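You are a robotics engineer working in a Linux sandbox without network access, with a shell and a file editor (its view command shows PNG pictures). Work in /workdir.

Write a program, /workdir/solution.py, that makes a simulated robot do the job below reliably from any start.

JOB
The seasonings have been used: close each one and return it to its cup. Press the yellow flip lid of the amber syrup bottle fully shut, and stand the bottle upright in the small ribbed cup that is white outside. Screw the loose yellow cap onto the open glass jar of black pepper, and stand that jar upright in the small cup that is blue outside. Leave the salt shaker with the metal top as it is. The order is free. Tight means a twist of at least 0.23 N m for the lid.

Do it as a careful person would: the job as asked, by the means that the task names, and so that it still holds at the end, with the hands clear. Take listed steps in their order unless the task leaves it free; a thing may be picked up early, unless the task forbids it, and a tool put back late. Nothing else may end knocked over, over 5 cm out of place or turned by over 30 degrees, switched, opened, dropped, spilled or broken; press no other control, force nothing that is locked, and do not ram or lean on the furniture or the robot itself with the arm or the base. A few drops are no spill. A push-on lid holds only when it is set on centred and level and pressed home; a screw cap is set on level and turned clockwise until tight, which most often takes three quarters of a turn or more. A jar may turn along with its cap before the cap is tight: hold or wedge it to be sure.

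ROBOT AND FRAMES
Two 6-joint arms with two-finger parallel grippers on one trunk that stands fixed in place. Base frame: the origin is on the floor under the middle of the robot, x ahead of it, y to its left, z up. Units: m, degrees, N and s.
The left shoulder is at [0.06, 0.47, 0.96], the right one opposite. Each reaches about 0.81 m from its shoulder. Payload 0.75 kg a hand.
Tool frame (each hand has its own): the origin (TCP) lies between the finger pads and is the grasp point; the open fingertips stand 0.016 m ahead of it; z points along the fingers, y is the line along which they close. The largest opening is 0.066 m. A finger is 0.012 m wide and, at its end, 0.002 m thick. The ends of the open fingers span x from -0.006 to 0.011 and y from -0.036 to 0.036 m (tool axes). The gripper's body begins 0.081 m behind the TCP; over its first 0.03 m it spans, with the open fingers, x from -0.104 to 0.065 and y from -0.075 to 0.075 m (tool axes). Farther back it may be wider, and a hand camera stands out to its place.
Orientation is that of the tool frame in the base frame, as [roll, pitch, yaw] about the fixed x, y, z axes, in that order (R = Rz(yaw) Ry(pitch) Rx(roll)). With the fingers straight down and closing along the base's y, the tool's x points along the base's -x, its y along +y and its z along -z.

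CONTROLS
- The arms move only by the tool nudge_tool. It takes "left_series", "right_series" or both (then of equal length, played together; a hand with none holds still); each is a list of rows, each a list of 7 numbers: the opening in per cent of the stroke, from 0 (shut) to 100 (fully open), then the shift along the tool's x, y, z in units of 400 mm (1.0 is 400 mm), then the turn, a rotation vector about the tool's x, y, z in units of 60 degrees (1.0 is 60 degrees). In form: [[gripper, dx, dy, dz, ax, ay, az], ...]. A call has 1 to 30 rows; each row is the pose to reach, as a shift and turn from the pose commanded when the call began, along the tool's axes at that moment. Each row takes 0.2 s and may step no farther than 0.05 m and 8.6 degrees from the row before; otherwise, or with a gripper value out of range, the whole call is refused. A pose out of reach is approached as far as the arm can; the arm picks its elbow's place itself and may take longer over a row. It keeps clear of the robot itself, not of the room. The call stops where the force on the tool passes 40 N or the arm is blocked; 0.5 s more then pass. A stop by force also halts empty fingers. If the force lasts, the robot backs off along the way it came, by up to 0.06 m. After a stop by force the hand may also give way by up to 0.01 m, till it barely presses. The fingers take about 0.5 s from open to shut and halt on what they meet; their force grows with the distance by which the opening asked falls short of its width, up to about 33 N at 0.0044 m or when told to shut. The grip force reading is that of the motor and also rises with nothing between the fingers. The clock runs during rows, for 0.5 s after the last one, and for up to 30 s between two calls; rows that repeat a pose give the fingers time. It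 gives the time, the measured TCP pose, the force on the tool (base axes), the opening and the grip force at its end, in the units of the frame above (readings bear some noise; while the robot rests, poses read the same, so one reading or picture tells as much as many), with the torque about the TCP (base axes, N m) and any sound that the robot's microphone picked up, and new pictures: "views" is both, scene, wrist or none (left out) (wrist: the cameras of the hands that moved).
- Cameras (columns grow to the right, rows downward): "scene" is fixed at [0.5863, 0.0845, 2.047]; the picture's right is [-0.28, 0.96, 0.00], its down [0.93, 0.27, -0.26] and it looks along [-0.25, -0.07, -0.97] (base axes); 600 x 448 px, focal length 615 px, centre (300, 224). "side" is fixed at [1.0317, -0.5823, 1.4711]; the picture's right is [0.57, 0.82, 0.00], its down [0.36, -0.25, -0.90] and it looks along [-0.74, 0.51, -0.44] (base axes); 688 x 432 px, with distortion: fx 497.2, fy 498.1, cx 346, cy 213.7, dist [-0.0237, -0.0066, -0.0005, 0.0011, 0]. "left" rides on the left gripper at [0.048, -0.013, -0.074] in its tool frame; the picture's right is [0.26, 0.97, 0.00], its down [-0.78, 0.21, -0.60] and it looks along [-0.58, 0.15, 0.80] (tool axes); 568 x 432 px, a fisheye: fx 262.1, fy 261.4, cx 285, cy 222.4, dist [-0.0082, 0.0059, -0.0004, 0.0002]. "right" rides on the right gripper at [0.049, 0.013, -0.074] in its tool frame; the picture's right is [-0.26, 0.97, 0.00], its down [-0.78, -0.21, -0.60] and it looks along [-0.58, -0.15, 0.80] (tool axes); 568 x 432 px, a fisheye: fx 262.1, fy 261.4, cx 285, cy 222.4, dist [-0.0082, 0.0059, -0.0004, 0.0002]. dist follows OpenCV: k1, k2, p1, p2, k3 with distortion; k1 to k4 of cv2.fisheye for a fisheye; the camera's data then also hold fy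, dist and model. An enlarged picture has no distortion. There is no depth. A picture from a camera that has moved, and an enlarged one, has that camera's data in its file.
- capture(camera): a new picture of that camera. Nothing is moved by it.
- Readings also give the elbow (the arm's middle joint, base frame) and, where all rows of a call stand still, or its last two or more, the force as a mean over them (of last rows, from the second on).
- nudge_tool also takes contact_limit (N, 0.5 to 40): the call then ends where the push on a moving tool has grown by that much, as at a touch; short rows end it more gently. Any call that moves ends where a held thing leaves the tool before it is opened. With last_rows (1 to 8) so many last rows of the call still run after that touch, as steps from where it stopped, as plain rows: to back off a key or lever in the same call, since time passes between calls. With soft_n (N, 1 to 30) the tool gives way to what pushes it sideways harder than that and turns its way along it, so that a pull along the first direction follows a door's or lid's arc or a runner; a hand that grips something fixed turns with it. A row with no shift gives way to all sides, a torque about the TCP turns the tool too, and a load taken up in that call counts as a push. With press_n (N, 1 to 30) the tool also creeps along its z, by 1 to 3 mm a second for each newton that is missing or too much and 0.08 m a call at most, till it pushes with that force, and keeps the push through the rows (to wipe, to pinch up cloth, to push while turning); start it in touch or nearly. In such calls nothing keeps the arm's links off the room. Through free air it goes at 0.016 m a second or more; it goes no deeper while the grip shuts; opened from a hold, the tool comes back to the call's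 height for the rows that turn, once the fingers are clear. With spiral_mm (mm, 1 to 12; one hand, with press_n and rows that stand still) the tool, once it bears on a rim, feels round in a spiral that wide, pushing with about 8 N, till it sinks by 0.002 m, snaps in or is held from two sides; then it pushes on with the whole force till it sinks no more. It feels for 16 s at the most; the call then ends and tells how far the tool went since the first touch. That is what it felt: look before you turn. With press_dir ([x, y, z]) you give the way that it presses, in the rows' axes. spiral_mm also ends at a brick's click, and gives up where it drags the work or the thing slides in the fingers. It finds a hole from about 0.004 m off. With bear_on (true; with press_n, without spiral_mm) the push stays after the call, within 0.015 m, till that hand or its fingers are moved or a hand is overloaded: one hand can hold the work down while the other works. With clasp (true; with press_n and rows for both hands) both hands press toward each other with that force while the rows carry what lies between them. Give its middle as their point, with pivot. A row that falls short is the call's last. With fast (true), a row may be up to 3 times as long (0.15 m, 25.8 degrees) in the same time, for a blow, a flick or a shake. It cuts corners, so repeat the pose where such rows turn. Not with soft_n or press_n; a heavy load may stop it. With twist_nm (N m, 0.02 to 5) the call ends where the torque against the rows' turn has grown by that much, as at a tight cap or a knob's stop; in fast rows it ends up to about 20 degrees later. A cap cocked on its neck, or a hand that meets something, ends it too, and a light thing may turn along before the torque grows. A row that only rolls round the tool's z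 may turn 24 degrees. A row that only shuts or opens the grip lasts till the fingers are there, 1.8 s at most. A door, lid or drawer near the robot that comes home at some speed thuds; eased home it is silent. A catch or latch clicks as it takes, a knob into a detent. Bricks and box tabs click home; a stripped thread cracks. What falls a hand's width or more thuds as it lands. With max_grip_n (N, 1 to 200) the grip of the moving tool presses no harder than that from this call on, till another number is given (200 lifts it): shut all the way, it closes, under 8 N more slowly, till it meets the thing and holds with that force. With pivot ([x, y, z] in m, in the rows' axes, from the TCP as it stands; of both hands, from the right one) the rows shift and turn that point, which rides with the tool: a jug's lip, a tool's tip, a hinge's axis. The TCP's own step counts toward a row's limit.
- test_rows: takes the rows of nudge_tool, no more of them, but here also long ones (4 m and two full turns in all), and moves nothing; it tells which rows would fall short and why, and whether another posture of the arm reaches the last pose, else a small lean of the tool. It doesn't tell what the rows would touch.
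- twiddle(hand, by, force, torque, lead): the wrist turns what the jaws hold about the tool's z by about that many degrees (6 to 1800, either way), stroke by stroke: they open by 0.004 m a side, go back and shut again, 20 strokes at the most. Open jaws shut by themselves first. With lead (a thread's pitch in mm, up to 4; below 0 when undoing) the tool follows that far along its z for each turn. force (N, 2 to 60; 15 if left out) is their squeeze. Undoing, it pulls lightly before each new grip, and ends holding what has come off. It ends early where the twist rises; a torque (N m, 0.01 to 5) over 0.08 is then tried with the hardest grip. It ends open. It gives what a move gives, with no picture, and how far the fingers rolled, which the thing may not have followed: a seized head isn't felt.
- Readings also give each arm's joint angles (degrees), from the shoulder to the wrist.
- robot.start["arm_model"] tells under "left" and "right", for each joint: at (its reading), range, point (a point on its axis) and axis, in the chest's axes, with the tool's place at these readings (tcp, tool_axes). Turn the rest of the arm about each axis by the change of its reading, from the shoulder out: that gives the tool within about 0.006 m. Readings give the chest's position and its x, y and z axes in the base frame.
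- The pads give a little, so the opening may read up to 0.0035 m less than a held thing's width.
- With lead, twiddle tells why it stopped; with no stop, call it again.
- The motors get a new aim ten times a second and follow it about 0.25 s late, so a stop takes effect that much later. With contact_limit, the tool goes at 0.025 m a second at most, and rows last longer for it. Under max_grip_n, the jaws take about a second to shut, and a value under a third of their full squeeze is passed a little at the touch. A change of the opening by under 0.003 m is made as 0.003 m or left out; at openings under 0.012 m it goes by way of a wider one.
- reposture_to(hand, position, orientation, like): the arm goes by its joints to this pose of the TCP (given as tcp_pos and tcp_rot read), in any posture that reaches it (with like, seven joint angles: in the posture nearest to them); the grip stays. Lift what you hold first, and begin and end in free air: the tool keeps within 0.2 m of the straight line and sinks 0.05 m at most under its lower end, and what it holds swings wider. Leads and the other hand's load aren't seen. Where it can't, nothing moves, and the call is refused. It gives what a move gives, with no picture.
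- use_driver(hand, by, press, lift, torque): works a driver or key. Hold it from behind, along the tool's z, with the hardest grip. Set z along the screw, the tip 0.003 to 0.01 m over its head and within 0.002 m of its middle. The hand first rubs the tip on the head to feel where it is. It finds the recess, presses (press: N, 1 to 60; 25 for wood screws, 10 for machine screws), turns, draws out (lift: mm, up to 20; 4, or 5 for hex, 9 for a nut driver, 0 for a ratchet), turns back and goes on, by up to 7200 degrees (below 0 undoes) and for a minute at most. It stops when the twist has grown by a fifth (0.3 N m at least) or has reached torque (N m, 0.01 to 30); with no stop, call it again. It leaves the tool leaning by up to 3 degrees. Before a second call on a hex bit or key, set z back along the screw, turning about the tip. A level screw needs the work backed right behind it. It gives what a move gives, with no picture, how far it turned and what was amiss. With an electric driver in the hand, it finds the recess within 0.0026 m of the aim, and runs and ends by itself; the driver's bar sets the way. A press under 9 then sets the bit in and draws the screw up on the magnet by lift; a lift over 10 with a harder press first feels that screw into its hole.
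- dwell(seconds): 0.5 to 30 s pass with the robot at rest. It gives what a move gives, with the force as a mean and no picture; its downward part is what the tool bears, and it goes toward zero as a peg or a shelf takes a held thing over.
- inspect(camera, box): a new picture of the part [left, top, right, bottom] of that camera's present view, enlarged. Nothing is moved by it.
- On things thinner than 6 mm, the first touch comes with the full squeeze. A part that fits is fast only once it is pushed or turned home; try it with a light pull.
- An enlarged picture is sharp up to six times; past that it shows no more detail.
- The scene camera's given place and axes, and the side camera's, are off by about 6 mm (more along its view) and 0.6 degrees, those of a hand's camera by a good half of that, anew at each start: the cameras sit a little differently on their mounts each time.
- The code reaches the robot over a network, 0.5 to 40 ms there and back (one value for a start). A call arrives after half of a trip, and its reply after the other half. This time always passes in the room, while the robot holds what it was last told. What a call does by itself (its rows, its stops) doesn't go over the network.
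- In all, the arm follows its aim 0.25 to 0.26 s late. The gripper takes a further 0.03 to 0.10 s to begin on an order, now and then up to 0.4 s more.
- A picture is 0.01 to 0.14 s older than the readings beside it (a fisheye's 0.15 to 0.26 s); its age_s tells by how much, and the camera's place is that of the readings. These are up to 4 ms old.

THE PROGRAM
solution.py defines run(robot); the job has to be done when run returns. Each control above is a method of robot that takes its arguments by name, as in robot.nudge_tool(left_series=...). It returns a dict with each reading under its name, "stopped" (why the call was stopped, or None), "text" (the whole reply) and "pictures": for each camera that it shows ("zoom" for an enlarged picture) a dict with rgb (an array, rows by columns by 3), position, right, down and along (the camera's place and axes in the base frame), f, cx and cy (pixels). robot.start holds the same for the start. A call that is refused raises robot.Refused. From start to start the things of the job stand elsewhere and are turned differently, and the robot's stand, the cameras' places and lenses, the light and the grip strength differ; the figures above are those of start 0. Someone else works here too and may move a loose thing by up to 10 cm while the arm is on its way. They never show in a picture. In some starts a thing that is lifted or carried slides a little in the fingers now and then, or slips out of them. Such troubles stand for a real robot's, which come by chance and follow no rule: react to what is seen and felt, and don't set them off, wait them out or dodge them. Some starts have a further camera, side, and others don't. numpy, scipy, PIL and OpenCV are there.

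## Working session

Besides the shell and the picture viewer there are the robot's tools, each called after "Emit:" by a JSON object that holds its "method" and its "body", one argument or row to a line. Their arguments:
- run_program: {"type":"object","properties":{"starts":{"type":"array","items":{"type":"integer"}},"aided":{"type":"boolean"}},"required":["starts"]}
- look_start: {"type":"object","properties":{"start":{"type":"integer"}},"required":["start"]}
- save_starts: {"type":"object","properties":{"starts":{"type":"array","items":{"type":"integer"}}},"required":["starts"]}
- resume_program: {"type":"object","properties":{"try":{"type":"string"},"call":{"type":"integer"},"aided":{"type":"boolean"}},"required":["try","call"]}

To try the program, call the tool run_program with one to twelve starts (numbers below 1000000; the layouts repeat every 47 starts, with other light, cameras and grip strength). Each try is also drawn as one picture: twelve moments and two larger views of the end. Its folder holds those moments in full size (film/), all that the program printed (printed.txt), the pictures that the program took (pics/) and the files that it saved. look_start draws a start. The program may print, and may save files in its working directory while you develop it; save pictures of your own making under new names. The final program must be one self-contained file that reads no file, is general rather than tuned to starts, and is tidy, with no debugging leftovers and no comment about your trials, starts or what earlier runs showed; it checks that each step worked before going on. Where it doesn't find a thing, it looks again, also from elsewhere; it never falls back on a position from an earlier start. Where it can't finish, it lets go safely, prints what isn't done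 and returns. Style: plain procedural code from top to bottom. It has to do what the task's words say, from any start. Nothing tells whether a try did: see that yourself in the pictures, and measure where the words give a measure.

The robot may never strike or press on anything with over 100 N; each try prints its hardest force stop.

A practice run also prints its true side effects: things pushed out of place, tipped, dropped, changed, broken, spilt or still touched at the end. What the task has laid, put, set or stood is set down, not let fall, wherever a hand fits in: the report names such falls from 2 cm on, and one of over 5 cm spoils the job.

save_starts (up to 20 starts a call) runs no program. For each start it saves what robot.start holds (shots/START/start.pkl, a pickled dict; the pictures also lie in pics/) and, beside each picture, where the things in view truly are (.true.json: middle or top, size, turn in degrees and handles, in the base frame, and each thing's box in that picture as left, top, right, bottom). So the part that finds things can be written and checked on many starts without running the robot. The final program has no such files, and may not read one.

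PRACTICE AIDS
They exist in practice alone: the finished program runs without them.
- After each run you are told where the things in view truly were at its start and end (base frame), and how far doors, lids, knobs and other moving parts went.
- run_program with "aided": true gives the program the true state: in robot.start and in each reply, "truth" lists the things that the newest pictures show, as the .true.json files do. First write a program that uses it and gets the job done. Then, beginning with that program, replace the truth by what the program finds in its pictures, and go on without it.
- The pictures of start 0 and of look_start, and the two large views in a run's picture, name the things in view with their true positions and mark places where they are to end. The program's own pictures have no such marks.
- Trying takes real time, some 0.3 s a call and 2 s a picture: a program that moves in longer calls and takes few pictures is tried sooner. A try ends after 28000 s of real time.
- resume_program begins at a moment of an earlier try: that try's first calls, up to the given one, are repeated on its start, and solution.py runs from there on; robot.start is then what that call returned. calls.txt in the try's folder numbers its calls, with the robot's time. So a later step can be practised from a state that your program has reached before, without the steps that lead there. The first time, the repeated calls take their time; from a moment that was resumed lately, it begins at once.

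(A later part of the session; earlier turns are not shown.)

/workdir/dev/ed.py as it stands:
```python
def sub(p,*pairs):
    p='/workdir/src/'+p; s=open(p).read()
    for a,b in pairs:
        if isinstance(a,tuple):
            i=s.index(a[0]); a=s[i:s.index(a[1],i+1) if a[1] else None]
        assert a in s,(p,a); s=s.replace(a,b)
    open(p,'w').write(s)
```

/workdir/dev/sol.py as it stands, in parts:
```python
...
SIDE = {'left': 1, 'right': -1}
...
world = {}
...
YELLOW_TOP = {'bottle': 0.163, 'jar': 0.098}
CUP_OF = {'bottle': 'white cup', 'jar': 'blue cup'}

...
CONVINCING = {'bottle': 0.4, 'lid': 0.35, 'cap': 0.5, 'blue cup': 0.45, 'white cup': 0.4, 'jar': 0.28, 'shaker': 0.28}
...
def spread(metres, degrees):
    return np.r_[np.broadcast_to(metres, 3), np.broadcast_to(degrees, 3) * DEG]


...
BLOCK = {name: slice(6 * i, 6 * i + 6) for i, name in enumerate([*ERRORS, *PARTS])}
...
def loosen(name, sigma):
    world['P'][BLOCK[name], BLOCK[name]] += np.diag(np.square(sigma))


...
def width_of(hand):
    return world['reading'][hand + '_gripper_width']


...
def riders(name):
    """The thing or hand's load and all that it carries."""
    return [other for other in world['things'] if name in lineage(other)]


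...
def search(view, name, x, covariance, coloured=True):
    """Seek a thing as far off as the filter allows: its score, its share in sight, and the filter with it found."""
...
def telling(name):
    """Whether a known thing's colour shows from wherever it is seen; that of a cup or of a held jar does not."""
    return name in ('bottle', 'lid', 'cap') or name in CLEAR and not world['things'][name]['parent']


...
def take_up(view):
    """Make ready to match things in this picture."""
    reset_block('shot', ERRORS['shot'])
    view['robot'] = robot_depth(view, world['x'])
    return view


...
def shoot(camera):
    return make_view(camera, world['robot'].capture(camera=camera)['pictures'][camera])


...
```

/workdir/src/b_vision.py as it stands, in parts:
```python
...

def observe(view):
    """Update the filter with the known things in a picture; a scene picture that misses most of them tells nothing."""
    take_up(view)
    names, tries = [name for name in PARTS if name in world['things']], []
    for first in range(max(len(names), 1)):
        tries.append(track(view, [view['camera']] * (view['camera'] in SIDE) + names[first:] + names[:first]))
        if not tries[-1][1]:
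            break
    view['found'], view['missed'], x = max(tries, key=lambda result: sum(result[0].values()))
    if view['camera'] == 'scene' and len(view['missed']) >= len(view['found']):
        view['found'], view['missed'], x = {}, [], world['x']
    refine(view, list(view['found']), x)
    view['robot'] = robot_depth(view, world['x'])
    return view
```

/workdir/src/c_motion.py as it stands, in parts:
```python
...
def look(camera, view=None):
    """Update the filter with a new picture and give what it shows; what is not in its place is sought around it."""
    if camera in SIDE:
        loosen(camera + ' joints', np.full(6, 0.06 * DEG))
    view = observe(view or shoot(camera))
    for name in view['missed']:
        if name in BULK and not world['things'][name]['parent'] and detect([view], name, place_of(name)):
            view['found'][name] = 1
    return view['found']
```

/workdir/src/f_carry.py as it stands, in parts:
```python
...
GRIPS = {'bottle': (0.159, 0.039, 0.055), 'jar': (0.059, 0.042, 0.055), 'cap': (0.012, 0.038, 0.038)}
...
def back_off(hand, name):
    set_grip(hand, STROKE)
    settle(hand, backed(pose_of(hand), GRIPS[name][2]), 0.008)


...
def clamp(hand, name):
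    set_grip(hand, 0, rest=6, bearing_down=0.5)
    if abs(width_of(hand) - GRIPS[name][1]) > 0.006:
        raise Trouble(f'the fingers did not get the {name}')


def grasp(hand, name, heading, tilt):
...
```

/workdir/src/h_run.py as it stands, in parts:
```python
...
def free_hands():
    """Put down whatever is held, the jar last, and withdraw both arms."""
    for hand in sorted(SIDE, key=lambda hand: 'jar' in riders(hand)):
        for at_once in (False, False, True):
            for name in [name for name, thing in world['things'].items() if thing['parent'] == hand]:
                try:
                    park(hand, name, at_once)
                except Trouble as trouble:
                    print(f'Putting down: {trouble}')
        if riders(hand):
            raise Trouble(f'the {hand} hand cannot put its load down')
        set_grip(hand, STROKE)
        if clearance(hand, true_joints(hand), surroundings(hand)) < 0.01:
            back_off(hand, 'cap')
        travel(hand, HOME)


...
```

```bash
cd /workdir/dev; cat replay.py; ls -la ../runs/051_start214/log.pkl; du -sh ../runs; df -h /workdir | tail -1
```

```text
"""Replays a logged run with its own code and dumps the state at every hold or lid measurement."""
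import sys,pickle,importlib.util,os
def replay(d):
    spec=importlib.util.spec_from_file_location('old',d+'/sol.py'); S=importlib.util.module_from_spec(spec); spec.loader.exec_module(S)
    L,_=pickle.load(open(d+'/log.pkl','rb')); n=[0]
    class R:
        start=L[0][2]; Refused=KeyError
        def __getattr__(s,k):
            def g(**a):
                n[0]+=1; assert L[n[0]][0]==k,(n,k); return L[n[0]][2]
            return g
    def hook(name):
        f=getattr(S,name)
        def g(*a):
            pickle.dump((a,{k:v for k,v in S.world.items() if k!='robot'},L[n[0]+1][2]),open('/tmp/holds/%s_%s_%03d.pkl'%(name,os.path.basename(d),n[0]+1),'wb')); return f(*a)
        setattr(S,name,g)
    hook('measure_hold'); hook('measure_lid'); S.print=lambda *a:None
    try: S.run(R())
    except AssertionError as e: print(d,'diverged',e)
for d in sys.argv[1:]: replay(d)
-rw-r--r-- 1 agent agent 119784760 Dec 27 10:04 ../runs/051_start214/log.pkl
11G	../runs
/dev/vda        252G   14G   68G  17% /
```

```bash
cd /workdir/dev; cat > t30.py <<'EOF'
import sys,pickle,importlib.util,os,numpy as np
def replay(d):
    spec=importlib.util.spec_from_file_location('old',d+'/sol.py'); S=importlib.util.module_from_spec(spec); spec.loader.exec_module(S)
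    L,_=pickle.load(open(d+'/log.pkl','rb')); n=[0]
    class R:
        start=L[0][2]; Refused=KeyError
        def __getattr__(s,k):
            def g(**a):
                n[0]+=1; assert L[n[0]][0]==k,(n,k); return L[n[0]][2]
            return g
    lk=S.look
    def look(camera,view=None):
        view=view or S.shoot(camera); W=S.world; x,P=W['x'].copy(),W['P'].copy(); S.take_up(view)
        for name in ('jar','blue cup','white cup'):
            if name in W['things'] and not W['things'][name]['parent']:
                wide=W['P'].copy(); wide[S.BLOCK[name],S.BLOCK[name]]+=np.diag(np.square(S.spread((0.02,0.02,0),0)))
                a=S.search(view,name,W['x'],W['P'],S.telling(name))
                if a[1]>0.25:
                    b=S.search(view,name,W['x'],wide,S.telling(name))
                    print(os.path.basename(d),n[0],camera,name.split()[0],'%.2f %.2f %.2f %.2f %.0f'%(a[0],a[1],b[0],b[1],1000*np.linalg.norm((b[2]-W['x'])[S.BLOCK[name]][:2])),flush=True)
        W['x'],W['P']=x,P
        return lk(camera,view)
    S.look=look; S.print=lambda *a:None
    if d.split('/')[-1][:3] in('050','051'):
        sys.modules['sol']=S; sys.modules['harness']=S; sys.modules.pop('exp_move',None); import exp_move; f=exp_move.f
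    else: f=S.run
    try: f(R())
    except AssertionError as e: print(d,'diverged',e)
for d in sys.argv[1:]: replay(d)
EOF
export OMP_NUM_THREADS=1 OPENBLAS_NUM_THREADS=1; A=($(ls -d ../runs/040_*)); (python t30.py ${A[@]:0:6} ../runs/051_start212 ../runs/050_start208 ../runs/051_start211 > /tmp/w1.txt 2>&1 & python t30.py ${A[@]:6:6} ../runs/051_start214 ../runs/050_start206 ../runs/051_start213 > /tmp/w2.txt 2>&1; wait); wc -l /tmp/w?.txt
```

```text
Still running in the background as job /tmp/bash_jobs.1000/aa71db0427cb (pid 12044).
```

```bash
cd /workdir/dev; grep -v "^0[45]" /tmp/w?.txt | head; echo NORMAL; cat /tmp/w?.txt | grep ^040 | wc -l; cat /tmp/w?.txt | grep ^040 | awk '$7>$5+0.08' ; echo FAKED;  cat /tmp/w?.txt | grep ^05 | awk '$7>$5+0.08 || $5<0.2'
```

```text
NORMAL
1087
040_start146 118 left jar 0.32 0.36 0.51 0.37 40
040_start146 194 scene jar 0.43 0.34 0.53 0.34 12
040_start162 106 left white 0.27 0.31 0.56 0.31 69
040_start162 110 left white 0.37 0.26 0.52 0.26 26
040_start162 182 scene jar 0.24 0.31 0.49 0.31 12
040_start165 117 left jar 0.24 0.26 0.48 0.32 66
040_start175 62 right jar 0.36 0.41 0.49 0.41 19
040_start175 110 left jar 0.28 0.34 0.51 0.34 32
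040_start175 113 left jar 0.22 0.28 0.46 0.28 7
040_start179 86 left jar 0.22 0.32 0.37 0.32 7
040_start179 151 scene jar 0.24 0.36 0.47 0.36 10
040_start180 39 right blue 0.59 0.29 0.74 0.29 22
040_start180 82 left white 0.51 0.41 0.62 0.40 24
040_start180 183 scene jar 0.25 0.33 0.46 0.33 11
040_start183 120 right blue 0.27 0.26 0.50 0.29 75
040_start184 194 scene jar 0.28 0.38 0.51 0.38 7
040_start184 197 left jar 0.69 0.62 0.78 0.63 2
040_start185 44 right jar 0.17 0.26 0.26 0.26 30
040_start185 108 left jar 0.23 0.31 0.46 0.31 39
040_start185 109 scene jar 0.41 0.70 0.51 0.70 12
040_start186 65 right jar 0.45 0.29 0.55 0.29 29
040_start186 184 left jar 0.66 0.50 0.76 0.60 2
040_start187 160 scene jar 0.21 0.38 0.39 0.38 20
040_start187 163 left jar 0.61 0.70 0.72 0.67 4
040_start187 163 left white 0.43 0.31 0.53 0.31 13
FAKED
051_start212 187 left jar 0.03 0.38 0.09 0.38 36
051_start212 188 scene jar 0.13 0.68 0.58 0.68 26
051_start212 275 left white 0.31 0.30 0.42 0.31 38
051_start212 284 left blue 0.14 0.55 0.88 0.56 24
051_start212 286 left blue 0.12 0.52 0.86 0.53 25
051_start212 287 scene blue 0.08 0.32 0.82 0.32 26
051_start212 292 right blue 0.64 0.88 0.78 0.88 24
051_start212 294 left blue 0.15 0.65 0.83 0.58 24
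051_start212 295 scene blue 0.06 0.31 0.78 0.31 28
051_start212 306 left blue 0.51 0.79 0.86 0.78 13
051_start212 308 scene blue 0.38 0.82 0.81 0.79 12
050_start208 85 right white 0.13 0.35 0.47 0.34 29
050_start208 86 scene white 0.21 0.38 0.69 0.38 25
050_start208 94 left white 0.27 0.73 0.54 0.77 28
050_start208 96 right white 0.07 0.31 0.30 0.31 55
050_start208 99 scene white 0.17 0.69 0.69 0.71 29
050_start208 139 left white 0.28 0.29 0.43 0.29 44
050_start208 172 scene jar 0.00 1.00 0.47 1.00 29
050_start208 253 left jar 0.04 0.61 0.31 0.61 26
050_start208 274 scene jar 0.18 0.33 0.46 0.33 7
050_start208 276 scene jar 0.18 0.33 0.51 0.33 7
050_start208 291 scene blue 0.03 0.27 0.30 0.27 39
050_start208 293 left blue 0.09 0.34 0.76 0.34 78
050_start208 295 left blue 0.12 0.49 0.81 0.49 77
050_start208 297 left blue 0.14 0.52 0.65 0.32 78
050_start208 298 scene blue 0.14 0.57 0.84 0.57 69
050_start208 303 right blue 0.20 0.88 0.73 0.88 70
051_start211 62 scene white 0.57 0.56 0.75 0.49 8
051_start211 64 scene white 0.57 0.58 0.73 0.53 8
051_start211 77 scene white 0.59 0.72 0.68 0.67 8
051_start211 91 left white 0.26 0.77 0.64 0.77 25
051_start211 98 left white 0.17 0.72 0.68 0.72 24
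051_start211 102 scene white 0.12 0.77 0.76 0.77 26
051_start211 221 left jar 0.00 0.75 0.53 0.44 32
051_start211 223 scene jar 0.00 0.62 0.53 0.69 50
051_start211 276 left jar 0.31 0.33 0.55 0.33 25
051_start211 283 scene jar 0.40 0.64 0.50 0.64 12
051_start211 360 scene jar 0.02 0.33 0.22 0.38 57
051_start211 361 left jar 0.00 0.46 0.11 0.64 86
051_start211 382 scene jar 0.23 0.38 0.52 0.38 12
051_start211 384 scene jar 0.23 0.38 0.49 0.38 12
051_start214 115 scene white 0.07 0.54 0.27 0.27 35
051_start214 120 left white 0.22 0.71 0.72 0.58 42
051_start214 127 left white 0.23 0.70 0.81 0.54 41
051_start214 131 scene white 0.03 1.00 0.80 1.00 44
051_start214 247 left jar 0.04 0.58 0.57 0.55 30
051_start214 251 right jar 0.03 0.35 0.18 0.40 91
051_start214 253 right jar 0.39 1.00 0.59 0.90 42
051_start214 256 right jar 0.40 1.00 0.53 0.89 31
051_start214 261 right jar 0.35 0.94 0.53 0.76 43
051_start214 269 right jar 0.15 0.72 0.22 0.77 22
051_start214 269 right blue 0.34 0.90 0.44 0.68 28
051_start214 269 left jar 0.00 0.86 0.22 0.66 70
051_start214 272 scene jar 0.00 0.95 0.16 0.51 84
051_start214 278 left jar 0.07 0.26 0.25 0.26 71
050_start206 22 scene jar 0.34 1.00 0.46 1.00 11
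050_start206 24 scene jar 0.34 1.00 0.47 1.00 11
050_start206 37 scene jar 0.33 1.00 0.47 1.00 11
050_start206 62 scene jar 0.33 1.00 0.47 1.00 11
050_start206 64 scene jar 0.33 1.00 0.47 1.00 11
050_start206 82 scene jar 0.32 1.00 0.47 1.00 11
050_start206 82 scene white 0.11 0.40 0.76 0.40 24
050_start206 87 left white 0.21 0.78 0.63 0.78 25
050_start206 94 left white 0.26 0.80 0.64 0.80 25
050_start206 97 right white 0.09 0.71 0.74 0.71 25
050_start206 98 scene jar 0.32 1.00 0.45 1.00 11
050_start206 125 scene jar 0.33 1.00 0.47 1.00 11
050_start206 127 scene jar 0.34 1.00 0.46 1.00 11
050_start206 142 scene jar 0.35 1.00 0.45 1.00 11
050_start206 149 scene jar 0.34 1.00 0.45 1.00 11
050_start206 152 scene jar 0.34 1.00 0.45 1.00 11
050_start206 160 scene jar 0.33 1.00 0.45 1.00 11
050_start206 161 scene jar 0.33 1.00 0.46 1.00 11
050_start206 163 scene jar 0.35 1.00 0.44 1.00 11
050_start206 286 scene jar 0.13 0.30 0.38 0.30 11
050_start206 299 left blue 0.08 0.40 0.30 0.39 45
050_start206 300 scene blue 0.03 0.34 0.86 0.34 71
050_start206 303 left blue 0.07 0.36 0.63 0.38 59
050_start206 305 left blue 0.12 0.59 0.69 0.66 59
050_start206 307 left blue 0.07 0.48 0.72 0.40 59
050_start206 308 scene blue 0.03 0.67 0.87 0.67 71
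051_start213 66 right jar 0.41 0.35 0.51 0.35 18
051_start213 107 scene white 0.10 0.65 0.62 0.34 55
051_start213 112 left white 0.13 0.81 0.67 0.67 48
051_start213 175 left jar 0.07 1.00 0.59 0.76 41
051_start213 245 scene jar 0.16 0.31 0.32 0.31 11
051_start213 248 left jar 0.14 0.57 0.60 0.57 40
051_start213 250 left jar 0.00 0.66 0.45 0.66 45
051_start213 273 scene jar 0.17 0.28 0.29 0.28 10
051_start213 290 scene blue 0.02 0.84 0.84 0.72 65
```

```bash
cd /workdir/dev; cat > /tmp/e.py <<'EOF'
from ed import sub
sub('b_vision.py', ('''def observe(view):''','''def allow_for_moves(view):
    """Let go of the place of a jar or cup that a picture shows much better some way off, lest other edges pass for it."""
    for name in ('jar', *CUP_OF.values()):
        if name in world['things'] and not world['things'][name]['parent']:
            covariance = world['P'].copy()
            here = search(view, name, world['x'], covariance, telling(name))[0]
            loosen(name, spread((0.02, 0.02, 0), 0))
            there, share = search(view, name, world['x'], world['P'], telling(name))[:2]
            if (there - here) * share < 0.17 or there < CONVINCING[name] + 0.15:
                world['P'] = covariance


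def observe(view):'''))
sub('c_motion.py', ('''    view = observe(view or shoot(camera))
    for name in view['missed']:''','''    view = take_up(view or shoot(camera))
    allow_for_moves(view)
    for name in observe(view)['missed']:'''))
sub('f_carry.py', ('''    if abs(width_of(hand) - GRIPS[name][1]) > 0.006:
''','''    if abs(width_of(hand) - GRIPS[name][1]) > 0.006:
        world['lost'].add(name)
        back_off(hand, name)
'''))
sub('h_run.py', ('''    """Put down whatever is held, the jar last, and withdraw both arms."""
    for hand in sorted(SIDE, key=lambda hand: 'jar' in riders(hand)):''','''    """Put down whatever is held and withdraw both arms: an empty one first, the one with the jar last."""
    for hand in sorted(SIDE, key=lambda hand: bool(riders(hand)) + ('jar' in riders(hand))):'''))
EOF
PYTHONPATH=. python /tmp/e.py; bash build.sh
```

```text
(no output)
```

```bash
cd /workdir; ls; ls dev | head -100; cat dev/exp_move.py; cat dev/build.sh
```

```text
dev
o_000_left.jpg
o_000_right.jpg
o_005_scene.jpg
o_007_left.jpg
o_009_left.jpg
o_011_left.jpg
o_015_right.jpg
o_017_right.jpg
o_019_right.jpg
pics
runs
shots
solution.py
src
start0
__pycache__
a.png
b.png
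brief.py
build.sh
ed.py
exp.py
exp_drop.py
exp_full.py
exp_lying.py
exp_move.py
exp_resume.py
expo.py
f_37_left.png
f_37_right.png
f_t0_left.png
f_t0_right.png
f_t5_left.png
f_t5_right.png
fing.py
fit0.py
fv.py
harness.py
hy.py
kin0.py
layouts.pkl
lib0.py
lib1.py
m_scene0.png
m_scene1.png
m_side0.png
m_side1.png
mo.py
mock.py
mont.py
o.txt
off.py
ov.py
poses.pkl
pr.sh
q1.py
q10.py
q2.py
q3.py
q4.py
q5.py
q6.py
q7.py
q8.py
q9.py
rect.py
rep.py
replay.py
rows41.pkl
sol.py
sol_041.py
stub.py
summ.py
sv.py
t1.py
t10.py
t11.py
t12.py
t13.py
t14.py
t15.py
t16.py
t17.py
t18.py
t19.py
t2.py
t20.py
t21.py
t22.py
t23.py
t24.py
t25.py
t26.py
t27.py
t28.py
t29.py
t3.py
t30.py
t4.py
t5.py
t6.py
t7.py
t8.py
t9.py
import harness,sol
from sol import *
def f(robot):
    rng=np.random.default_rng(int(robot.start['pictures']['scene']['rgb'].sum())%100000)
    S={'blind':False,'step':None}; used=set()
    def fake(name,tag):
        if tag in used or world['things'][name]['parent']: return False
        used.add(tag)
        if rng.uniform()>0.65: return False
        x,y,r,_=cylinders(None,riders(name)).T; p=place_of(name)
        for _ in range(300):
            a=rng.uniform(0,7); d=rng.uniform(0.025,0.1)*np.array([np.cos(a),np.sin(a),0]); q=p+d
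            if q[0]>world['edge']+BULK[name][0][0] and (np.hypot(x-q[0],y-q[1])-r).min()>BULK[name][0][0]+0.015: break
        t=world['things'][name]; world['things'][name]=dict(t,base=shifted(t['base'],d)); S['blind']=rng.uniform()<0.5
        sol.print('FAKE',tag,np.round(d[:2]*1000),'late' if S['blind'] else 'early'); return True
    lk,nd,pk,dn,ap=sol.look,sol.need,sol.pick,sol.draw_near,sol.approach
    sol.look=lambda c,v=None: {n:1 for n in world['things']} if S['blind'] else lk(c,v)
    def need(*names):
        S['blind']=False; nd(*names)
        n='cap' if names==('jar','cap') else names[0]
        if not(n=='cap' and 'cap on' in world['done']): fake(n,'need '+' '.join(names))
    def draw_near(*a):
        try: dn(*a)
        finally: S['blind']=False
    def approach(hand,name,goal):
        n={'bottle':'white cup','jar':'blue cup','cap':'jar'}[name]; p=place_of(n)
        if fake(n,'carry '+name): goal=goal+place_of(n)-p
        ch=sol.check_hold
        if S['blind']: sol.check_hold=lambda h,n:None
        try: ap(hand,name,goal)
        finally: S['blind']=False; sol.check_hold=ch
    sol.need,sol.draw_near,sol.approach=need,draw_near,approach
    sol.run(robot)
#!/bin/bash
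cd /workdir; cat src/[a-z]_*.py > dev/sol.py
```

```bash
cd /workdir; bash dev/build.sh; wc -l dev/sol.py src/*; cat src/a_model.py src/c_motion.py
```

```text
  1907 dev/sol.py
   297 src/a_model.py
   458 src/b_vision.py
   293 src/c_motion.py
   160 src/d_task.py
    81 src/e_lid.py
   398 src/f_carry.py
   144 src/g_cap.py
    76 src/h_run.py
  3814 total
"""Shut the syrup bottle, cap the pepper jar, and stand each in its cup.

One Kalman filter holds the poses of the things together with the errors of the arms and cameras;
it is fed with the outlines of the things in every picture. The arms are steered in the true poses
that the filter gives, and every step is checked in a picture or by feel before the next begins.
"""
import cv2
import numpy as np
from scipy.ndimage import maximum_filter1d
from scipy.spatial.transform import Rotation

DEG = np.pi / 180
UP = np.array([0.0, 0.0, 1.0])
SIDE = {'left': 1, 'right': -1}
OTHER = {'left': 'right', 'right': 'left'}
COUNTER = 0.915
STROKE, AJAR = 0.066, 0.054

world = {}


# ---------------------------------------------------------------- geometry

def turn(axis, angle):
    """Rotation about the x, y or z axis (0, 1, 2)."""
    matrix = np.eye(3)
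    i, j = (axis + 1) % 3, (axis + 2) % 3
    matrix[i, i] = matrix[j, j] = np.cos(angle)
    matrix[j, i] = np.sin(angle)
    matrix[i, j] = -matrix[j, i]
    return matrix


def frame(position=(0, 0, 0), rotation=None):
    pose = np.eye(4)
    pose[:3, 3] = position
    if rotation is not None:
        pose[:3, :3] = rotation
    return pose


def twist(vector):
    """The pose given by a shift and a rotation vector."""
    return frame(vector[:3], cv2.Rodrigues(np.array(vector[3:], float))[0])


def untwist(pose):
    return np.r_[pose[:3, 3], Rotation.from_matrix(pose[:3, :3]).as_rotvec()]


def inverse(pose):
    return frame(-pose[:3, :3].T @ pose[:3, 3], pose[:3, :3].T)


def apply(pose, points):
    return np.asarray(points) @ pose[:3, :3].T + pose[:3, 3]


def shifted(pose, shift):
    return frame(pose[:3, 3] + shift, pose[:3, :3])


def unit(vectors):
    return vectors / (np.linalg.norm(vectors, axis=-1, keepdims=True) + 1e-12)


def apart(one, other):
    """The level distance between two places."""
    return np.hypot(one[0] - other[0], one[1] - other[1])


def wrap(angle):
    return (angle + np.pi) % (2 * np.pi) - np.pi


def ramp(value, zero, one):
    return np.clip((value - zero) / (one - zero), 0, 1)


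# ---------------------------------------------------------------- shapes

def rings(*sections, centre=(0, 0)):
    """Points of a convex solid from sections (height, radius[, other radius, squareness]) in mm."""
    angle = np.arange(40) * np.pi / 20
    round_ = np.c_[np.cos(angle), np.sin(angle)]
    points = []
    for height, radius, *rest in sections:
        other, squareness = rest or (radius, 2)
        flat = np.sign(round_) * abs(round_) ** (2 / squareness) * (radius, other) + centre
        points.append(np.c_[flat, np.full(len(flat), height)])
    return np.vstack(points) / 1000


def finger(sign, opening, sections):
    """Points of a finger piece in the tool's frame from sections (z, x from, x to, y from, y to) in mm."""
    corners = np.array([(x, sign * y, z) for z, *span in sections for x in span[:2] for y in span[2:]]) / 1000
    return corners + (0, sign * opening / 2, 0)


FINGER = ((16.8, -1.7, 8.2, 0.1, 1.6), (-30, -17.1, 18.5, 3.9, 3.9), (-30, -14, 17.5, 22.4, 22.4))
FINGER_ROOT = ((-22, -17, 22, 2, 22), (-36, -25, 32, 0, 32), (-62, -27, 28, 0, 42))
CUP = [rings((0, 41.4), (3, 42.8), (38, 44), (43, 44.8), (45, 44.5), (46, 43)), rings((44.8, 40.8))]
HINGE = np.array([0, 0.019, 0.167])
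RIM, SEAT, CUP_FLOOR = 0.1, 0.089, 0.008
YELLOW_TOP = {'bottle': 0.163, 'jar': 0.098}
CUP_OF = {'bottle': 'white cup', 'jar': 'blue cup'}

# The convex parts of each thing; a single ring is the inner edge of a mouth.
PARTS = {
    'bottle': [rings((0, 32, 19, 2.6), (5, 36, 23, 2.6), (100, 36, 23, 2.6), (109, 34, 22, 2.6), (152, 15.3)),
               rings((153, 19), (165, 19))],
    'lid': [rings((0, 19), (8, 19), (9.5, 17.5), centre=(0, -19.5))],
    'blue cup': CUP,
    'cap': [rings((0, 19.2), (16, 19.1), (17.8, 17.9))],
    'jar': [rings((0.5, 19.3), (3, 21), (70, 21), (78, 18)), rings((80, 17), (99.7, 17))],
    'white cup': CUP,
    'shaker': [rings((0, 19), (4, 21), (62, 17.5), (76, 16.3), (84, 11), (88, 3))],
}

# Points of each thing that show a colour, with the shares of that colour that count for nothing and in full.
LOOKS = {
    'bottle': [('amber', rings((10, 24, 13, 2), (95, 24, 13, 2), (125, 14))[::8], 0.35, 0.75)],
    'lid': [('amber', rings((5, 11), centre=(0, -19.5))[::4], 0.25, 0.6)],
    'blue cup': [('blue', rings((30, 44))[::2], 0.05, 0.22)],
    'cap': [('yellow', rings((14, 15))[::4], 0.2, 0.55)],
    'jar': [('dark', rings((62, 10), (68, 6))[::5], 0.25, 0.7)],
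    'white cup': [('pale', rings((30, 43))[::2], 0.5, 0.8)],
    'shaker': [('white', rings((15, 10), (35, 9))[::5], 0.4, 0.8), ('dark', rings((78, 4), (76, 9))[::5], 0.0, 0.2)],
}
# The score from which a thing counts as seen, and how far its outline may be off its model (mm).
CONVINCING = {'bottle': 0.4, 'lid': 0.35, 'cap': 0.5, 'blue cup': 0.45, 'white cup': 0.4, 'jar': 0.28, 'shaker': 0.28}
ROUGHNESS = {'bottle': 0.8, 'lid': 0.5, 'cap': 0.25, 'blue cup': 0.4, 'white cup': 0.4, 'jar': 0.7, 'shaker': 1.0}
# Things of clear glass, whose outline is vague from afar.
CLEAR = ('jar', 'shaker')


# ---------------------------------------------------------------- arms

SIGNS = {hand: np.array([-side, 1, 1, -side, 1, -side]) for hand, side in SIDE.items()}
UPPER_ARM = np.array([0.06, 0, 0.3])
FOREARM, WRIST = 0.3, 0.2
LIMITS = np.array([[-170, -100, 16, -170, -101, -172], [170, 67, 174, 170, 122, 172]]) * DEG


def shoulder(hand):
    return np.array([0.06, 0.47 * SIDE[hand], 0.96])


def forward(hand, joints):
    """The tool's pose at these six joint angles."""
    waist = turn(2, joints[0])
    forearm = waist @ turn(1, joints[1] + joints[2])
    tool = forearm @ turn(2, joints[3]) @ turn(1, joints[4]) @ turn(2, joints[5])
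    wrist = shoulder(hand) + waist @ turn(1, joints[1]) @ UPPER_ARM + FOREARM * forearm[:, 2]
    return frame(wrist + WRIST * tool[:, 2], tool)


def backward(hand, pose, near=np.zeros(6)):
    """The joint angles for a tool pose, with the wrist nearest to the given ones; None out of reach."""
    wrist = pose[:3, 3] - WRIST * pose[:3, 2] - shoulder(hand)
    upper, offset = np.linalg.norm(UPPER_ARM), np.arctan2(UPPER_ARM[0], UPPER_ARM[2])
    cosine = (wrist @ wrist - upper ** 2 - FOREARM ** 2) / (2 * upper * FOREARM)
    if abs(cosine) > 1:
        return None
    elbow = np.arccos(cosine)
    lean = np.arctan2(np.hypot(*wrist[:2]), wrist[2]) - np.arctan2(FOREARM * np.sin(elbow), upper + FOREARM * cosine)
    waist = np.arctan2(wrist[1], wrist[0])
    rest = (turn(2, waist) @ turn(1, lean + elbow)).T @ pose[:3, :3]
    roll = near[3] + wrap(2 * (np.arctan2(rest[1, 2], rest[0, 2]) - near[3])) / 2
    rest = turn(2, -roll) @ rest
    spin = near[5] + wrap(np.arctan2(rest[1, 0], rest[1, 1]) - near[5])
    return np.array([waist, lean - offset, elbow + offset, roll, np.arctan2(rest[0, 2], rest[2, 2]), spin])


def read_pose(reading, hand):
    return frame(reading[hand + '_tcp_pos'], Rotation.from_euler('xyz', reading[hand + '_tcp_rot'], degrees=True).as_matrix())


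def read_joints(reading, hand):
    return np.delete(reading[hand + '_joint angles'], 2) * DEG * SIGNS[hand]


def hand_balls():
    """Balls (x, y, z, radius, share of the opening in y) that cover a hand, in its tool frame."""
    finger = [(0, 3, 11, 6), (0, 6, 0, 10), (0, 9, -14, 15), (-9, 14, -34, 19), (12, 14, -34, 19), (0, 22, -56, 27)]
    body = [(0, -52, -80, 27), (0, -18, -80, 27), (0, 18, -80, 27), (0, 52, -80, 27), (48, -8, -76, 18), (48, 8, -76, 18),
            (-82, 0, -110, 30), (-45, 0, -112, 24), (-12, 0, -115, 36), (-8, 0, -155, 38), (0, 0, -200, 40)]
    balls = [(x, sign * y, z, r, sign * 500) for x, y, z, r in finger for sign in (1, -1)]
    return np.array(balls + [(*ball, 0) for ball in body]) / 1000


HAND_BALLS = hand_balls()


def arm_balls(hand, joints, opening):
    """Centres and radii of balls that cover the hand and its arm at these true joint angles."""
    centres = apply(forward(hand, joints), HAND_BALLS[:, :3] + np.outer(HAND_BALLS[:, 4] * opening, (0, 1, 0)))
    elbow = shoulder(hand) + turn(2, joints[0]) @ turn(1, joints[1]) @ UPPER_ARM
    links = np.r_[np.linspace(centres[-1], elbow, 7)[1:], np.linspace(elbow, shoulder(hand), 5)[1:]]
    return apply(foot(hand), np.r_[centres, links]), np.r_[HAND_BALLS[:, 3], np.full(len(links), 0.042)]


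# ---------------------------------------------------------------- the filter's state

def spread(metres, degrees):
    return np.r_[np.broadcast_to(metres, 3), np.broadcast_to(degrees, 3) * DEG]


# Blocks of six numbers each: the errors of cameras and arms, and the poses of the things.
ERRORS = {
    'scene': spread((0.007, 0.007, 0.014), 0.8), 'shot': spread(0.0006, 0.12),
    'left': spread(0.003, 0.35), 'left joints': np.array([1.5, 1.2, 1.2, 3.5, 2.5, 3.5]) * DEG, 'left foot': spread(0.007, 0.1),
    'right': spread(0.003, 0.35), 'right joints': np.array([1.5, 1.2, 1.2, 3.5, 2.5, 3.5]) * DEG, 'right foot': spread(0.007, 0.1),
}
BLOCK = {name: slice(6 * i, 6 * i + 6) for i, name in enumerate([*ERRORS, *PARTS])}


def begin(robot):
    start = robot.start
    world.update(robot=robot, reading=start, things={}, mount={}, done=set(), lost=set(), edge=0.26,
                 x=np.zeros(6 * len(BLOCK)), P=np.eye(6 * len(BLOCK)),
                 grip={hand: 100 for hand in SIDE}, slack={hand: -LAG for hand in SIDE})
    for name, sigma in ERRORS.items():
        reset_block(name, sigma)
    for hand in SIDE:
        world['mount'][hand] = inverse(read_pose(start, hand)) @ camera_frame(start['pictures'][hand])


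def reset_block(name, sigma):
    block = BLOCK[name]
    world['x'][block] = 0
    world['P'][block, :] = 0
    world['P'][:, block] = 0
    world['P'][block, block] = np.diag(np.square(sigma) + 1e-12)


def loosen(name, sigma):
    world['P'][BLOCK[name], BLOCK[name]] += np.diag(np.square(sigma))


def constrain(residual, sigma):
    """Update the filter with the knowledge that a function of its state is zero, give or take sigma."""
    x, covariance = world['x'], world['P']
    error = residual(x)
    rows = np.array([residual(x + 1e-6 * axis) - error for axis in np.eye(len(x))]).T / 1e-6
    gain = covariance @ rows.T @ np.linalg.inv(rows @ covariance @ rows.T + np.diag(np.square(sigma)))
    world['x'], world['P'] = x - gain @ error, covariance - gain @ rows @ covariance


def put_thing(name, pose, sigma, parent=None):
    """Enter a thing at a pose: in the room, or relative to the hand or thing that carries it."""
    world['things'][name] = {'base': pose, 'parent': parent}
    reset_block(name, sigma)


def width_of(hand):
    return world['reading'][hand + '_gripper_width']


def arm_state(hand):
    return read_pose(world['reading'], hand), read_joints(world['reading'], hand), width_of(hand)


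def foot(hand, x=None):
    """How an arm as a whole stands off its drawn place."""
    x = world['x'] if x is None else x
    return frame(shoulder(hand)) @ twist(x[BLOCK[hand + ' foot']]) @ frame(-shoulder(hand))


def pose_of(name, x=None, arms=None):
    """The true pose of a thing or of a hand's tool."""
    x = world['x'] if x is None else x
    if name in SIDE:
        pose, joints, _ = arms[name] if arms else arm_state(name)
        return foot(name, x) @ forward(name, joints + x[BLOCK[name + ' joints']]) @ inverse(forward(name, joints)) @ pose
    thing = world['things'][name]
    pose = thing['base'] @ twist(x[BLOCK[name]])
    return pose_of(thing['parent'], x, arms) @ pose if thing['parent'] else pose


def place_of(name):
    return pose_of(name)[:3, 3]


def lean_of(name):
    return np.arccos(min(pose_of(name)[2, 2], 1))


def lineage(name):
    """The thing and all that carry it."""
    parent = world['things'][name]['parent'] if name in world['things'] else None
    return [name] + (lineage(parent) if parent else [])


def riders(name):
    """The thing or hand's load and all that it carries."""
    return [other for other in world['things'] if name in lineage(other)]


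# ---------------------------------------------------------------- keeping clear

# Each thing as upright cylinders (radius, top), and as balls (height, radius) when it is carried.
BULK = {'bottle': ((0.037, 0.115), (0.028, 0.14), (0.02, 0.178)), 'blue cup': ((0.045, 0.046),), 'white cup': ((0.045, 0.046),),
        'cap': ((0.02, 0.018),), 'jar': ((0.022, 0.1),), 'shaker': ((0.022, 0.09),)}


def cylinders(hand, spare):
    """The things that this hand does not carry, as rows of x, y, radius and top."""
    rows = [(0.0, 0.0, 0.04, 2.0)]
    for name in world['things']:
        if name not in spare and lineage(name)[-1] != hand:
            pose = pose_of(name)
            if name == 'lid':
                points = apply(pose, PARTS[name][0])
                rows.append((*points.mean(0)[:2], 0.02, points[:, 2].max() + 0.003))
                continue
            lying = np.sin(lean_of(name))
            for radius, top in BULK[name]:
                along = apply(pose, np.outer(np.linspace(top, 0, 1 + int(4.5 * lying)), UP))
                rows += [(x, y, radius, z + lying * radius) for x, y, z in along]
    return np.array(rows)


def discs_of(name, pose):
    """A thing at this pose as level discs: rows of x, y, z and radius."""
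    heights = [0] + [top for _, top in BULK[name]]
    return np.array([(*apply(pose, (0, 0, height)), radius) for (radius, _), height in zip(BULK[name], heights)])


def load_of(hand):
    """What a hand carries, as discs in its tool frame."""
    names = [name for name in world['things'] if name in BULK and lineage(name)[-1] == hand]
    return np.vstack([np.zeros((0, 4))] + [discs_of(name, inverse(pose_of(hand)) @ pose_of(name)) for name in names])


def surroundings(hand, spare=(), alone=False):
    """All that a moving hand has to keep clear of; alone, the other arm is taken to be out of the way."""
    other = OTHER[hand]
    centres, radii = arm_balls(other, true_joints(other), width_of(other))
    return {'cylinders': cylinders(hand, spare), 'other': (centres + (0, 0, 9 * alone), radii), 'load': load_of(hand),
            'opening': width_of(hand), 'elbow': 65 * DEG}


def clearance(hand, joints, around, low=False):
    """The least gap of an arm and its load to their surroundings; low, fingers and load may near the counter."""
    centres, radii = arm_balls(hand, joints, around['opening'])
    x, y, radius, top = around['cylinders'].T
    beside = np.hypot(centres[:, :1] - x, centres[:, 1:2] - y) - radius
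    floor = COUNTER + np.interp(centres[:, 0] + radii, (0.15, 0.22, 0.7, 0.74), (-0.08, 0, 0, 0.08))
    gaps = [np.min(np.hypot(np.maximum(beside, 0), np.maximum(centres[:, 2:] - top, 0)) - radii[:, None]),
            np.min((centres[:, 2] - radii - floor)[6 * low:])]
    if len(around['load']):
        discs, reach = apply(foot(hand) @ forward(hand, joints), around['load'][:, :3]), around['load'][:, 3]
        beside = np.hypot(discs[:, :1] - x, discs[:, 1:2] - y) - radius - reach[:, None]
        gaps += [np.maximum(beside, discs[:, 2:] - top).min(), discs[:, 2].min() - COUNTER + low]
        centres, radii = np.r_[centres, discs], np.r_[radii, reach]
    others, sizes = around['other']
    return min(*gaps, np.min(np.linalg.norm(centres[:, None] - others, axis=2) - radii[:, None] - sizes))


def strain(hand, poses, around):
    """How ill these poses suit an arm; infinite if it cannot take them.

    It counts if the arm is cramped, if its wrist is straight, and if it is stretched so far that the friction
    of its joints would read like a collision.
    """
    path = [np.zeros(6)]
    for pose in poses:
        path.append(joints_for(hand, pose, path[-1], 3 * DEG))
        if path[-1] is None:
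            return np.inf
    path = np.array(path[1:])
    gap = min(clearance(hand, joints, around, low=True) for joints in path)
    if gap < 0.004 or np.ptp(path[:, 3]) > 70 * DEG or abs(path[:, 3]).max() > 140 * DEG:
        return np.inf
    return (3 * ramp(gap, 0.03, 0.004) ** 2 + (max(around['elbow'] - path[:, 2].min(), 0) / (13 * DEG)) ** 2
            + 3 * ramp(abs(path[:, 4]).min(), 25 * DEG, 0) ** 2 + abs(path[:, 3]).max() / 3)


# ---------------------------------------------------------------- moving

# A joint at rest trails its aim by LAG, give or take BAND in the way that it last went.
PAD = np.array([0.003, 0, 0.007])
LAG = np.array([0, -0.9, 0.05, 0, -0.1, 0]) * DEG
BAND = np.array([0.1, 0.85, 0.38, 0.12, 0.13, 0.08]) * DEG
HOME = np.array([0, -20, 90, 0, 95, 0]) * DEG


class Trouble(Exception):
    """A step did not go as it should."""


def hand_pose(position, heading, tilt, roll=0):
    """A tool pose with the fingers tilted from straight down toward the heading."""
    return frame(position, turn(2, heading) @ turn(1, -tilt) @ np.diag([-1.0, 1, -1]) @ turn(2, roll))


def bearing(hand, position):
    offset = position[:2] - shoulder(hand)[:2]
    return np.arctan2(offset[1], offset[0])


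def true_joints(hand):
    pose, joints, _ = arm_state(hand)
    exact = backward(hand, pose, joints)
    exact = exact if exact is not None and abs(exact - joints).max() < 1.5 * DEG else joints
    return exact + world['x'][BLOCK[hand + ' joints']]


def joints_for(hand, pose, near=np.zeros(6), margin=0):
    """The true joint angles for a true tool pose; None if the arm cannot get there."""
    joints = backward(hand, inverse(foot(hand)) @ pose, near)
    if joints is None:
        return None
    read = joints - world['x'][BLOCK[hand + ' joints']]
    return joints if np.all((LIMITS[0] + margin < read) & (read < LIMITS[1] - margin)) else None


def between(start, end, step):
    """Poses along the straight way from one pose to another."""
    spin = Rotation.from_matrix(start[:3, :3].T @ end[:3, :3]).as_rotvec()
    shift = end[:3, 3] - start[:3, 3]
    count = int(max(np.linalg.norm(shift), 0.12 * np.linalg.norm(spin)) / step + 1)
    return [shifted(start @ twist((0, 0, 0, *spin * k / count)), shift * k / count) for k in range(1, count + 1)]


def call(control, **arguments):
    reply = getattr(world['robot'], control)(**arguments)
    world['reading'] = reply
    return reply


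def nudge(hand, rows, **options):
    """Play rows of shifts and turns; a stop is a trouble unless the options ask for one."""
    series = [[float(world['grip'][hand]), *(row[:3] / 0.4).tolist(), *(row[3:] / (60 * DEG)).tolist()] for row in rows]
    reply = call('nudge_tool', **{hand + '_series': series}, **options)
    if reply['stopped'] or 'press_n' in options:
        world['slack'][hand] = -LAG
    if reply['stopped'] and not options:
        raise Trouble(f"the {hand} arm was stopped: {reply['stopped']}")
    return reply


def play(hand, path, rest=1, bearing_down=0):
    """Take the arm through these true joint angles, taking up the slack of each joint that turns round."""
    offsets, heard = world['x'][BLOCK[hand + ' joints']], ''
    while path:
        last = true_joints(hand) - offsets
        origin = previous = forward(hand, last + LAG + world['slack'][hand])
        rows, slack = [], BAND * (0, bearing_down, 0, 0, 0, 0)
        while path and len(rows) < 24:
            joints, path = path[0] - offsets, path[1:]
            moving = abs(joints - last) > 0.08 * DEG
            slack = np.where(moving, np.sign(joints - last) * BAND, slack)
            last = np.where(moving, joints, last)
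            aim = forward(hand, last + LAG + slack)
            step = untwist(inverse(previous) @ aim)
            count = int(max(np.linalg.norm(step.reshape(2, 3), axis=1) / (0.045, 8 * DEG))) + 1
            rows += [untwist(inverse(origin) @ previous @ twist(step * k / count)) for k in range(1, count + 1)]
            previous = aim
        heard += nudge(hand, rows + rows[-1:] * min(rest * (not path), 30 - len(rows)))['text']
        world['slack'][hand] = np.clip(slack + last + offsets - true_joints(hand), -BAND, BAND)
    return heard


def glide(hand, *poses, step=0.008, rest=1):
    """Move the tool in straight lines through these poses."""
    path, start = [true_joints(hand)], pose_of(hand)
    for end in poses:
        for pose in between(start, end, step):
            path.append(joints_for(hand, pose, path[-1], -2 * DEG))
            if path[-1] is None:
                raise Trouble(f'the {hand} arm does not reach')
        start = end
    return play(hand, path[1:], rest)


def settle(hand, pose, within, tries=8):
    """Creep to a pose, sparing the joints that stick most; tell whether the tool, or its load's foot, got this near."""
    point = np.r_[load_of(hand)[:, :3], [PAD]][0]

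    def miss(joints):
        tool = foot(hand) @ forward(hand, joints)
        shift, spin = apply(tool, point) - apply(pose, point), untwist(tool @ inverse(pose))[3:]
        return np.r_[shift * (1, 1, 0.5), spin * (0.045, 0.045, 0.02)]

    for _ in range(tries):
        joints = true_joints(hand)
        error = miss(joints)
        if np.linalg.norm(error) < within:
            break
        slopes = np.array([miss(joints + 1e-6 * axis) - error for axis in np.eye(6)]).T / 1e-6
        for free in ((1, 0, 0, 1, 1, 1), (1, 0, 1, 1, 1, 1)):
            step = -np.linalg.lstsq(np.r_[slopes * free, 0.004 * np.eye(6)], np.r_[error, np.zeros(6)], rcond=None)[0]
            if np.linalg.norm(error + slopes @ step) < 0.6 * within and abs(step).max() < 3 * DEG:
                play(hand, [joints + step], rest=2)
                break
        else:
            glide(hand, pose, rest=2)
    return np.linalg.norm(miss(true_joints(hand))) < within


def joint_steps(start, end, step):
    count = int(np.max(abs(end - start) * (0.6, 0.6, 0.5, 0.25, 0.25, 0.22)) / step + 1)
    return list(np.linspace(start, end, count + 1)[1:])


def partway(hand, start, end, share, level, shift=0):
    """Joint angles part of the way between two others; level, the tool goes straight and turns about the vertical."""
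    joints = start + (end - start) * share
    pose = foot(hand) @ forward(hand, joints)
    if level:
        straight = foot(hand) @ ((1 - share) * forward(hand, start) + share * forward(hand, end))
        righting = Rotation.align_vectors(UP, pose[:3, :3] @ straight[2, :3])[0].as_matrix()
        pose = frame(straight[:3, 3], righting @ pose[:3, :3])
    return joints_for(hand, shifted(pose, shift), joints, -2 * DEG)


def detours(loaded):
    """Ways to try, as stops given by their share of the way and their shift: small ones first, for a load low ones."""
    chance = np.random.default_rng(0)
    yield []
    for high in (not loaded, True):
        for wide in np.linspace(0.03, 0.25, 150):
            for shares in ((0.5,), (0.15, 0.85)):
                yield [(share, wide * chance.uniform((-1, -1, 0), (1, 1, high))) for share in shares]
            yield [(share, wide * high * chance.uniform() * UP) for share in (0, 1)]


def route(hand, goal, gap):
    """Joint angles along a clear way to the goal, on which an upright load stays so and, if it can, low."""
    around, start = surroundings(hand), true_joints(hand)
    tightest = min(clearance(hand, start, around), clearance(hand, goal, around))
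    gap = min(gap, tightest - 0.2 * abs(tightest))
    loaded = any(name in BULK and lean_of(name) < 30 * DEG for name in riders(hand))
    elbow = min(start[2], goal[2], 80 * DEG) - 3 * DEG
    for detour in detours(loaded):
        elbow -= 0.04 * DEG
        stops = [partway(hand, start, goal, share, loaded, shift) for share, shift in detour]
        if any(stop is None for stop in stops):
            continue
        path = [start]
        for joints in (partway(hand, a, b, share, loaded) for a, b in zip([start] + stops, stops + [goal])
                       for share in np.linspace(0, 1, len(joint_steps(a, b, 0.022)) + 1)[1:]):
            if joints is None or joints[2] < elbow or abs(joints - path[-1]).max() > 20 * DEG or clearance(hand, joints, around) < gap:
                break
            path.append(joints)
        else:
            return path[1:]
    raise Trouble(f'no clear way for the {hand} arm')


def travel(hand, goal, gap=0.025, share=1):
    """Go to a pose, or to joint angles, by a clear way, or go a share of that way."""
    if goal.ndim == 2:
        goal = joints_for(hand, goal)
    if goal is None:
        raise Trouble(f'the {hand} arm does not reach')
    if abs(goal - true_joints(hand)).max() > 2.5 * DEG or goal is not HOME:
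        path = route(hand, goal, gap)
        play(hand, path[:int(np.ceil(share * len(path)))])


def press(hand, force, rows=6, roll=0, **options):
    """Let the tool sink straight down until it presses with this force, rolling it clockwise if asked."""
    rows = np.outer(np.arange(1, rows + 1) / rows, (0, 0, 0, 0, 0, roll))
    return nudge(hand, rows, press_n=force, press_dir=(-pose_of(hand)[2, :3]).tolist(), **options)


def set_grip(hand, width, rest=2, bearing_down=0):
    """Open or shut the fingers to this width while the arm stays put; give the width that they come to."""
    world['grip'][hand] = np.clip(100 * width / STROKE, 0, 100)
    play(hand, [true_joints(hand)], rest, bearing_down)
    return width_of(hand)


def shoot(camera):
    return make_view(camera, world['robot'].capture(camera=camera)['pictures'][camera])


def look(camera, view=None):
    """Update the filter with a new picture and give what it shows; what is not in its place is sought around it."""
    if camera in SIDE:
        loosen(camera + ' joints', np.full(6, 0.06 * DEG))
    view = take_up(view or shoot(camera))
    allow_for_moves(view)
    for name in observe(view)['missed']:
        if name in BULK and not world['things'][name]['parent'] and detect([view], name, place_of(name)):
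            view['found'][name] = 1
    return view['found']
```

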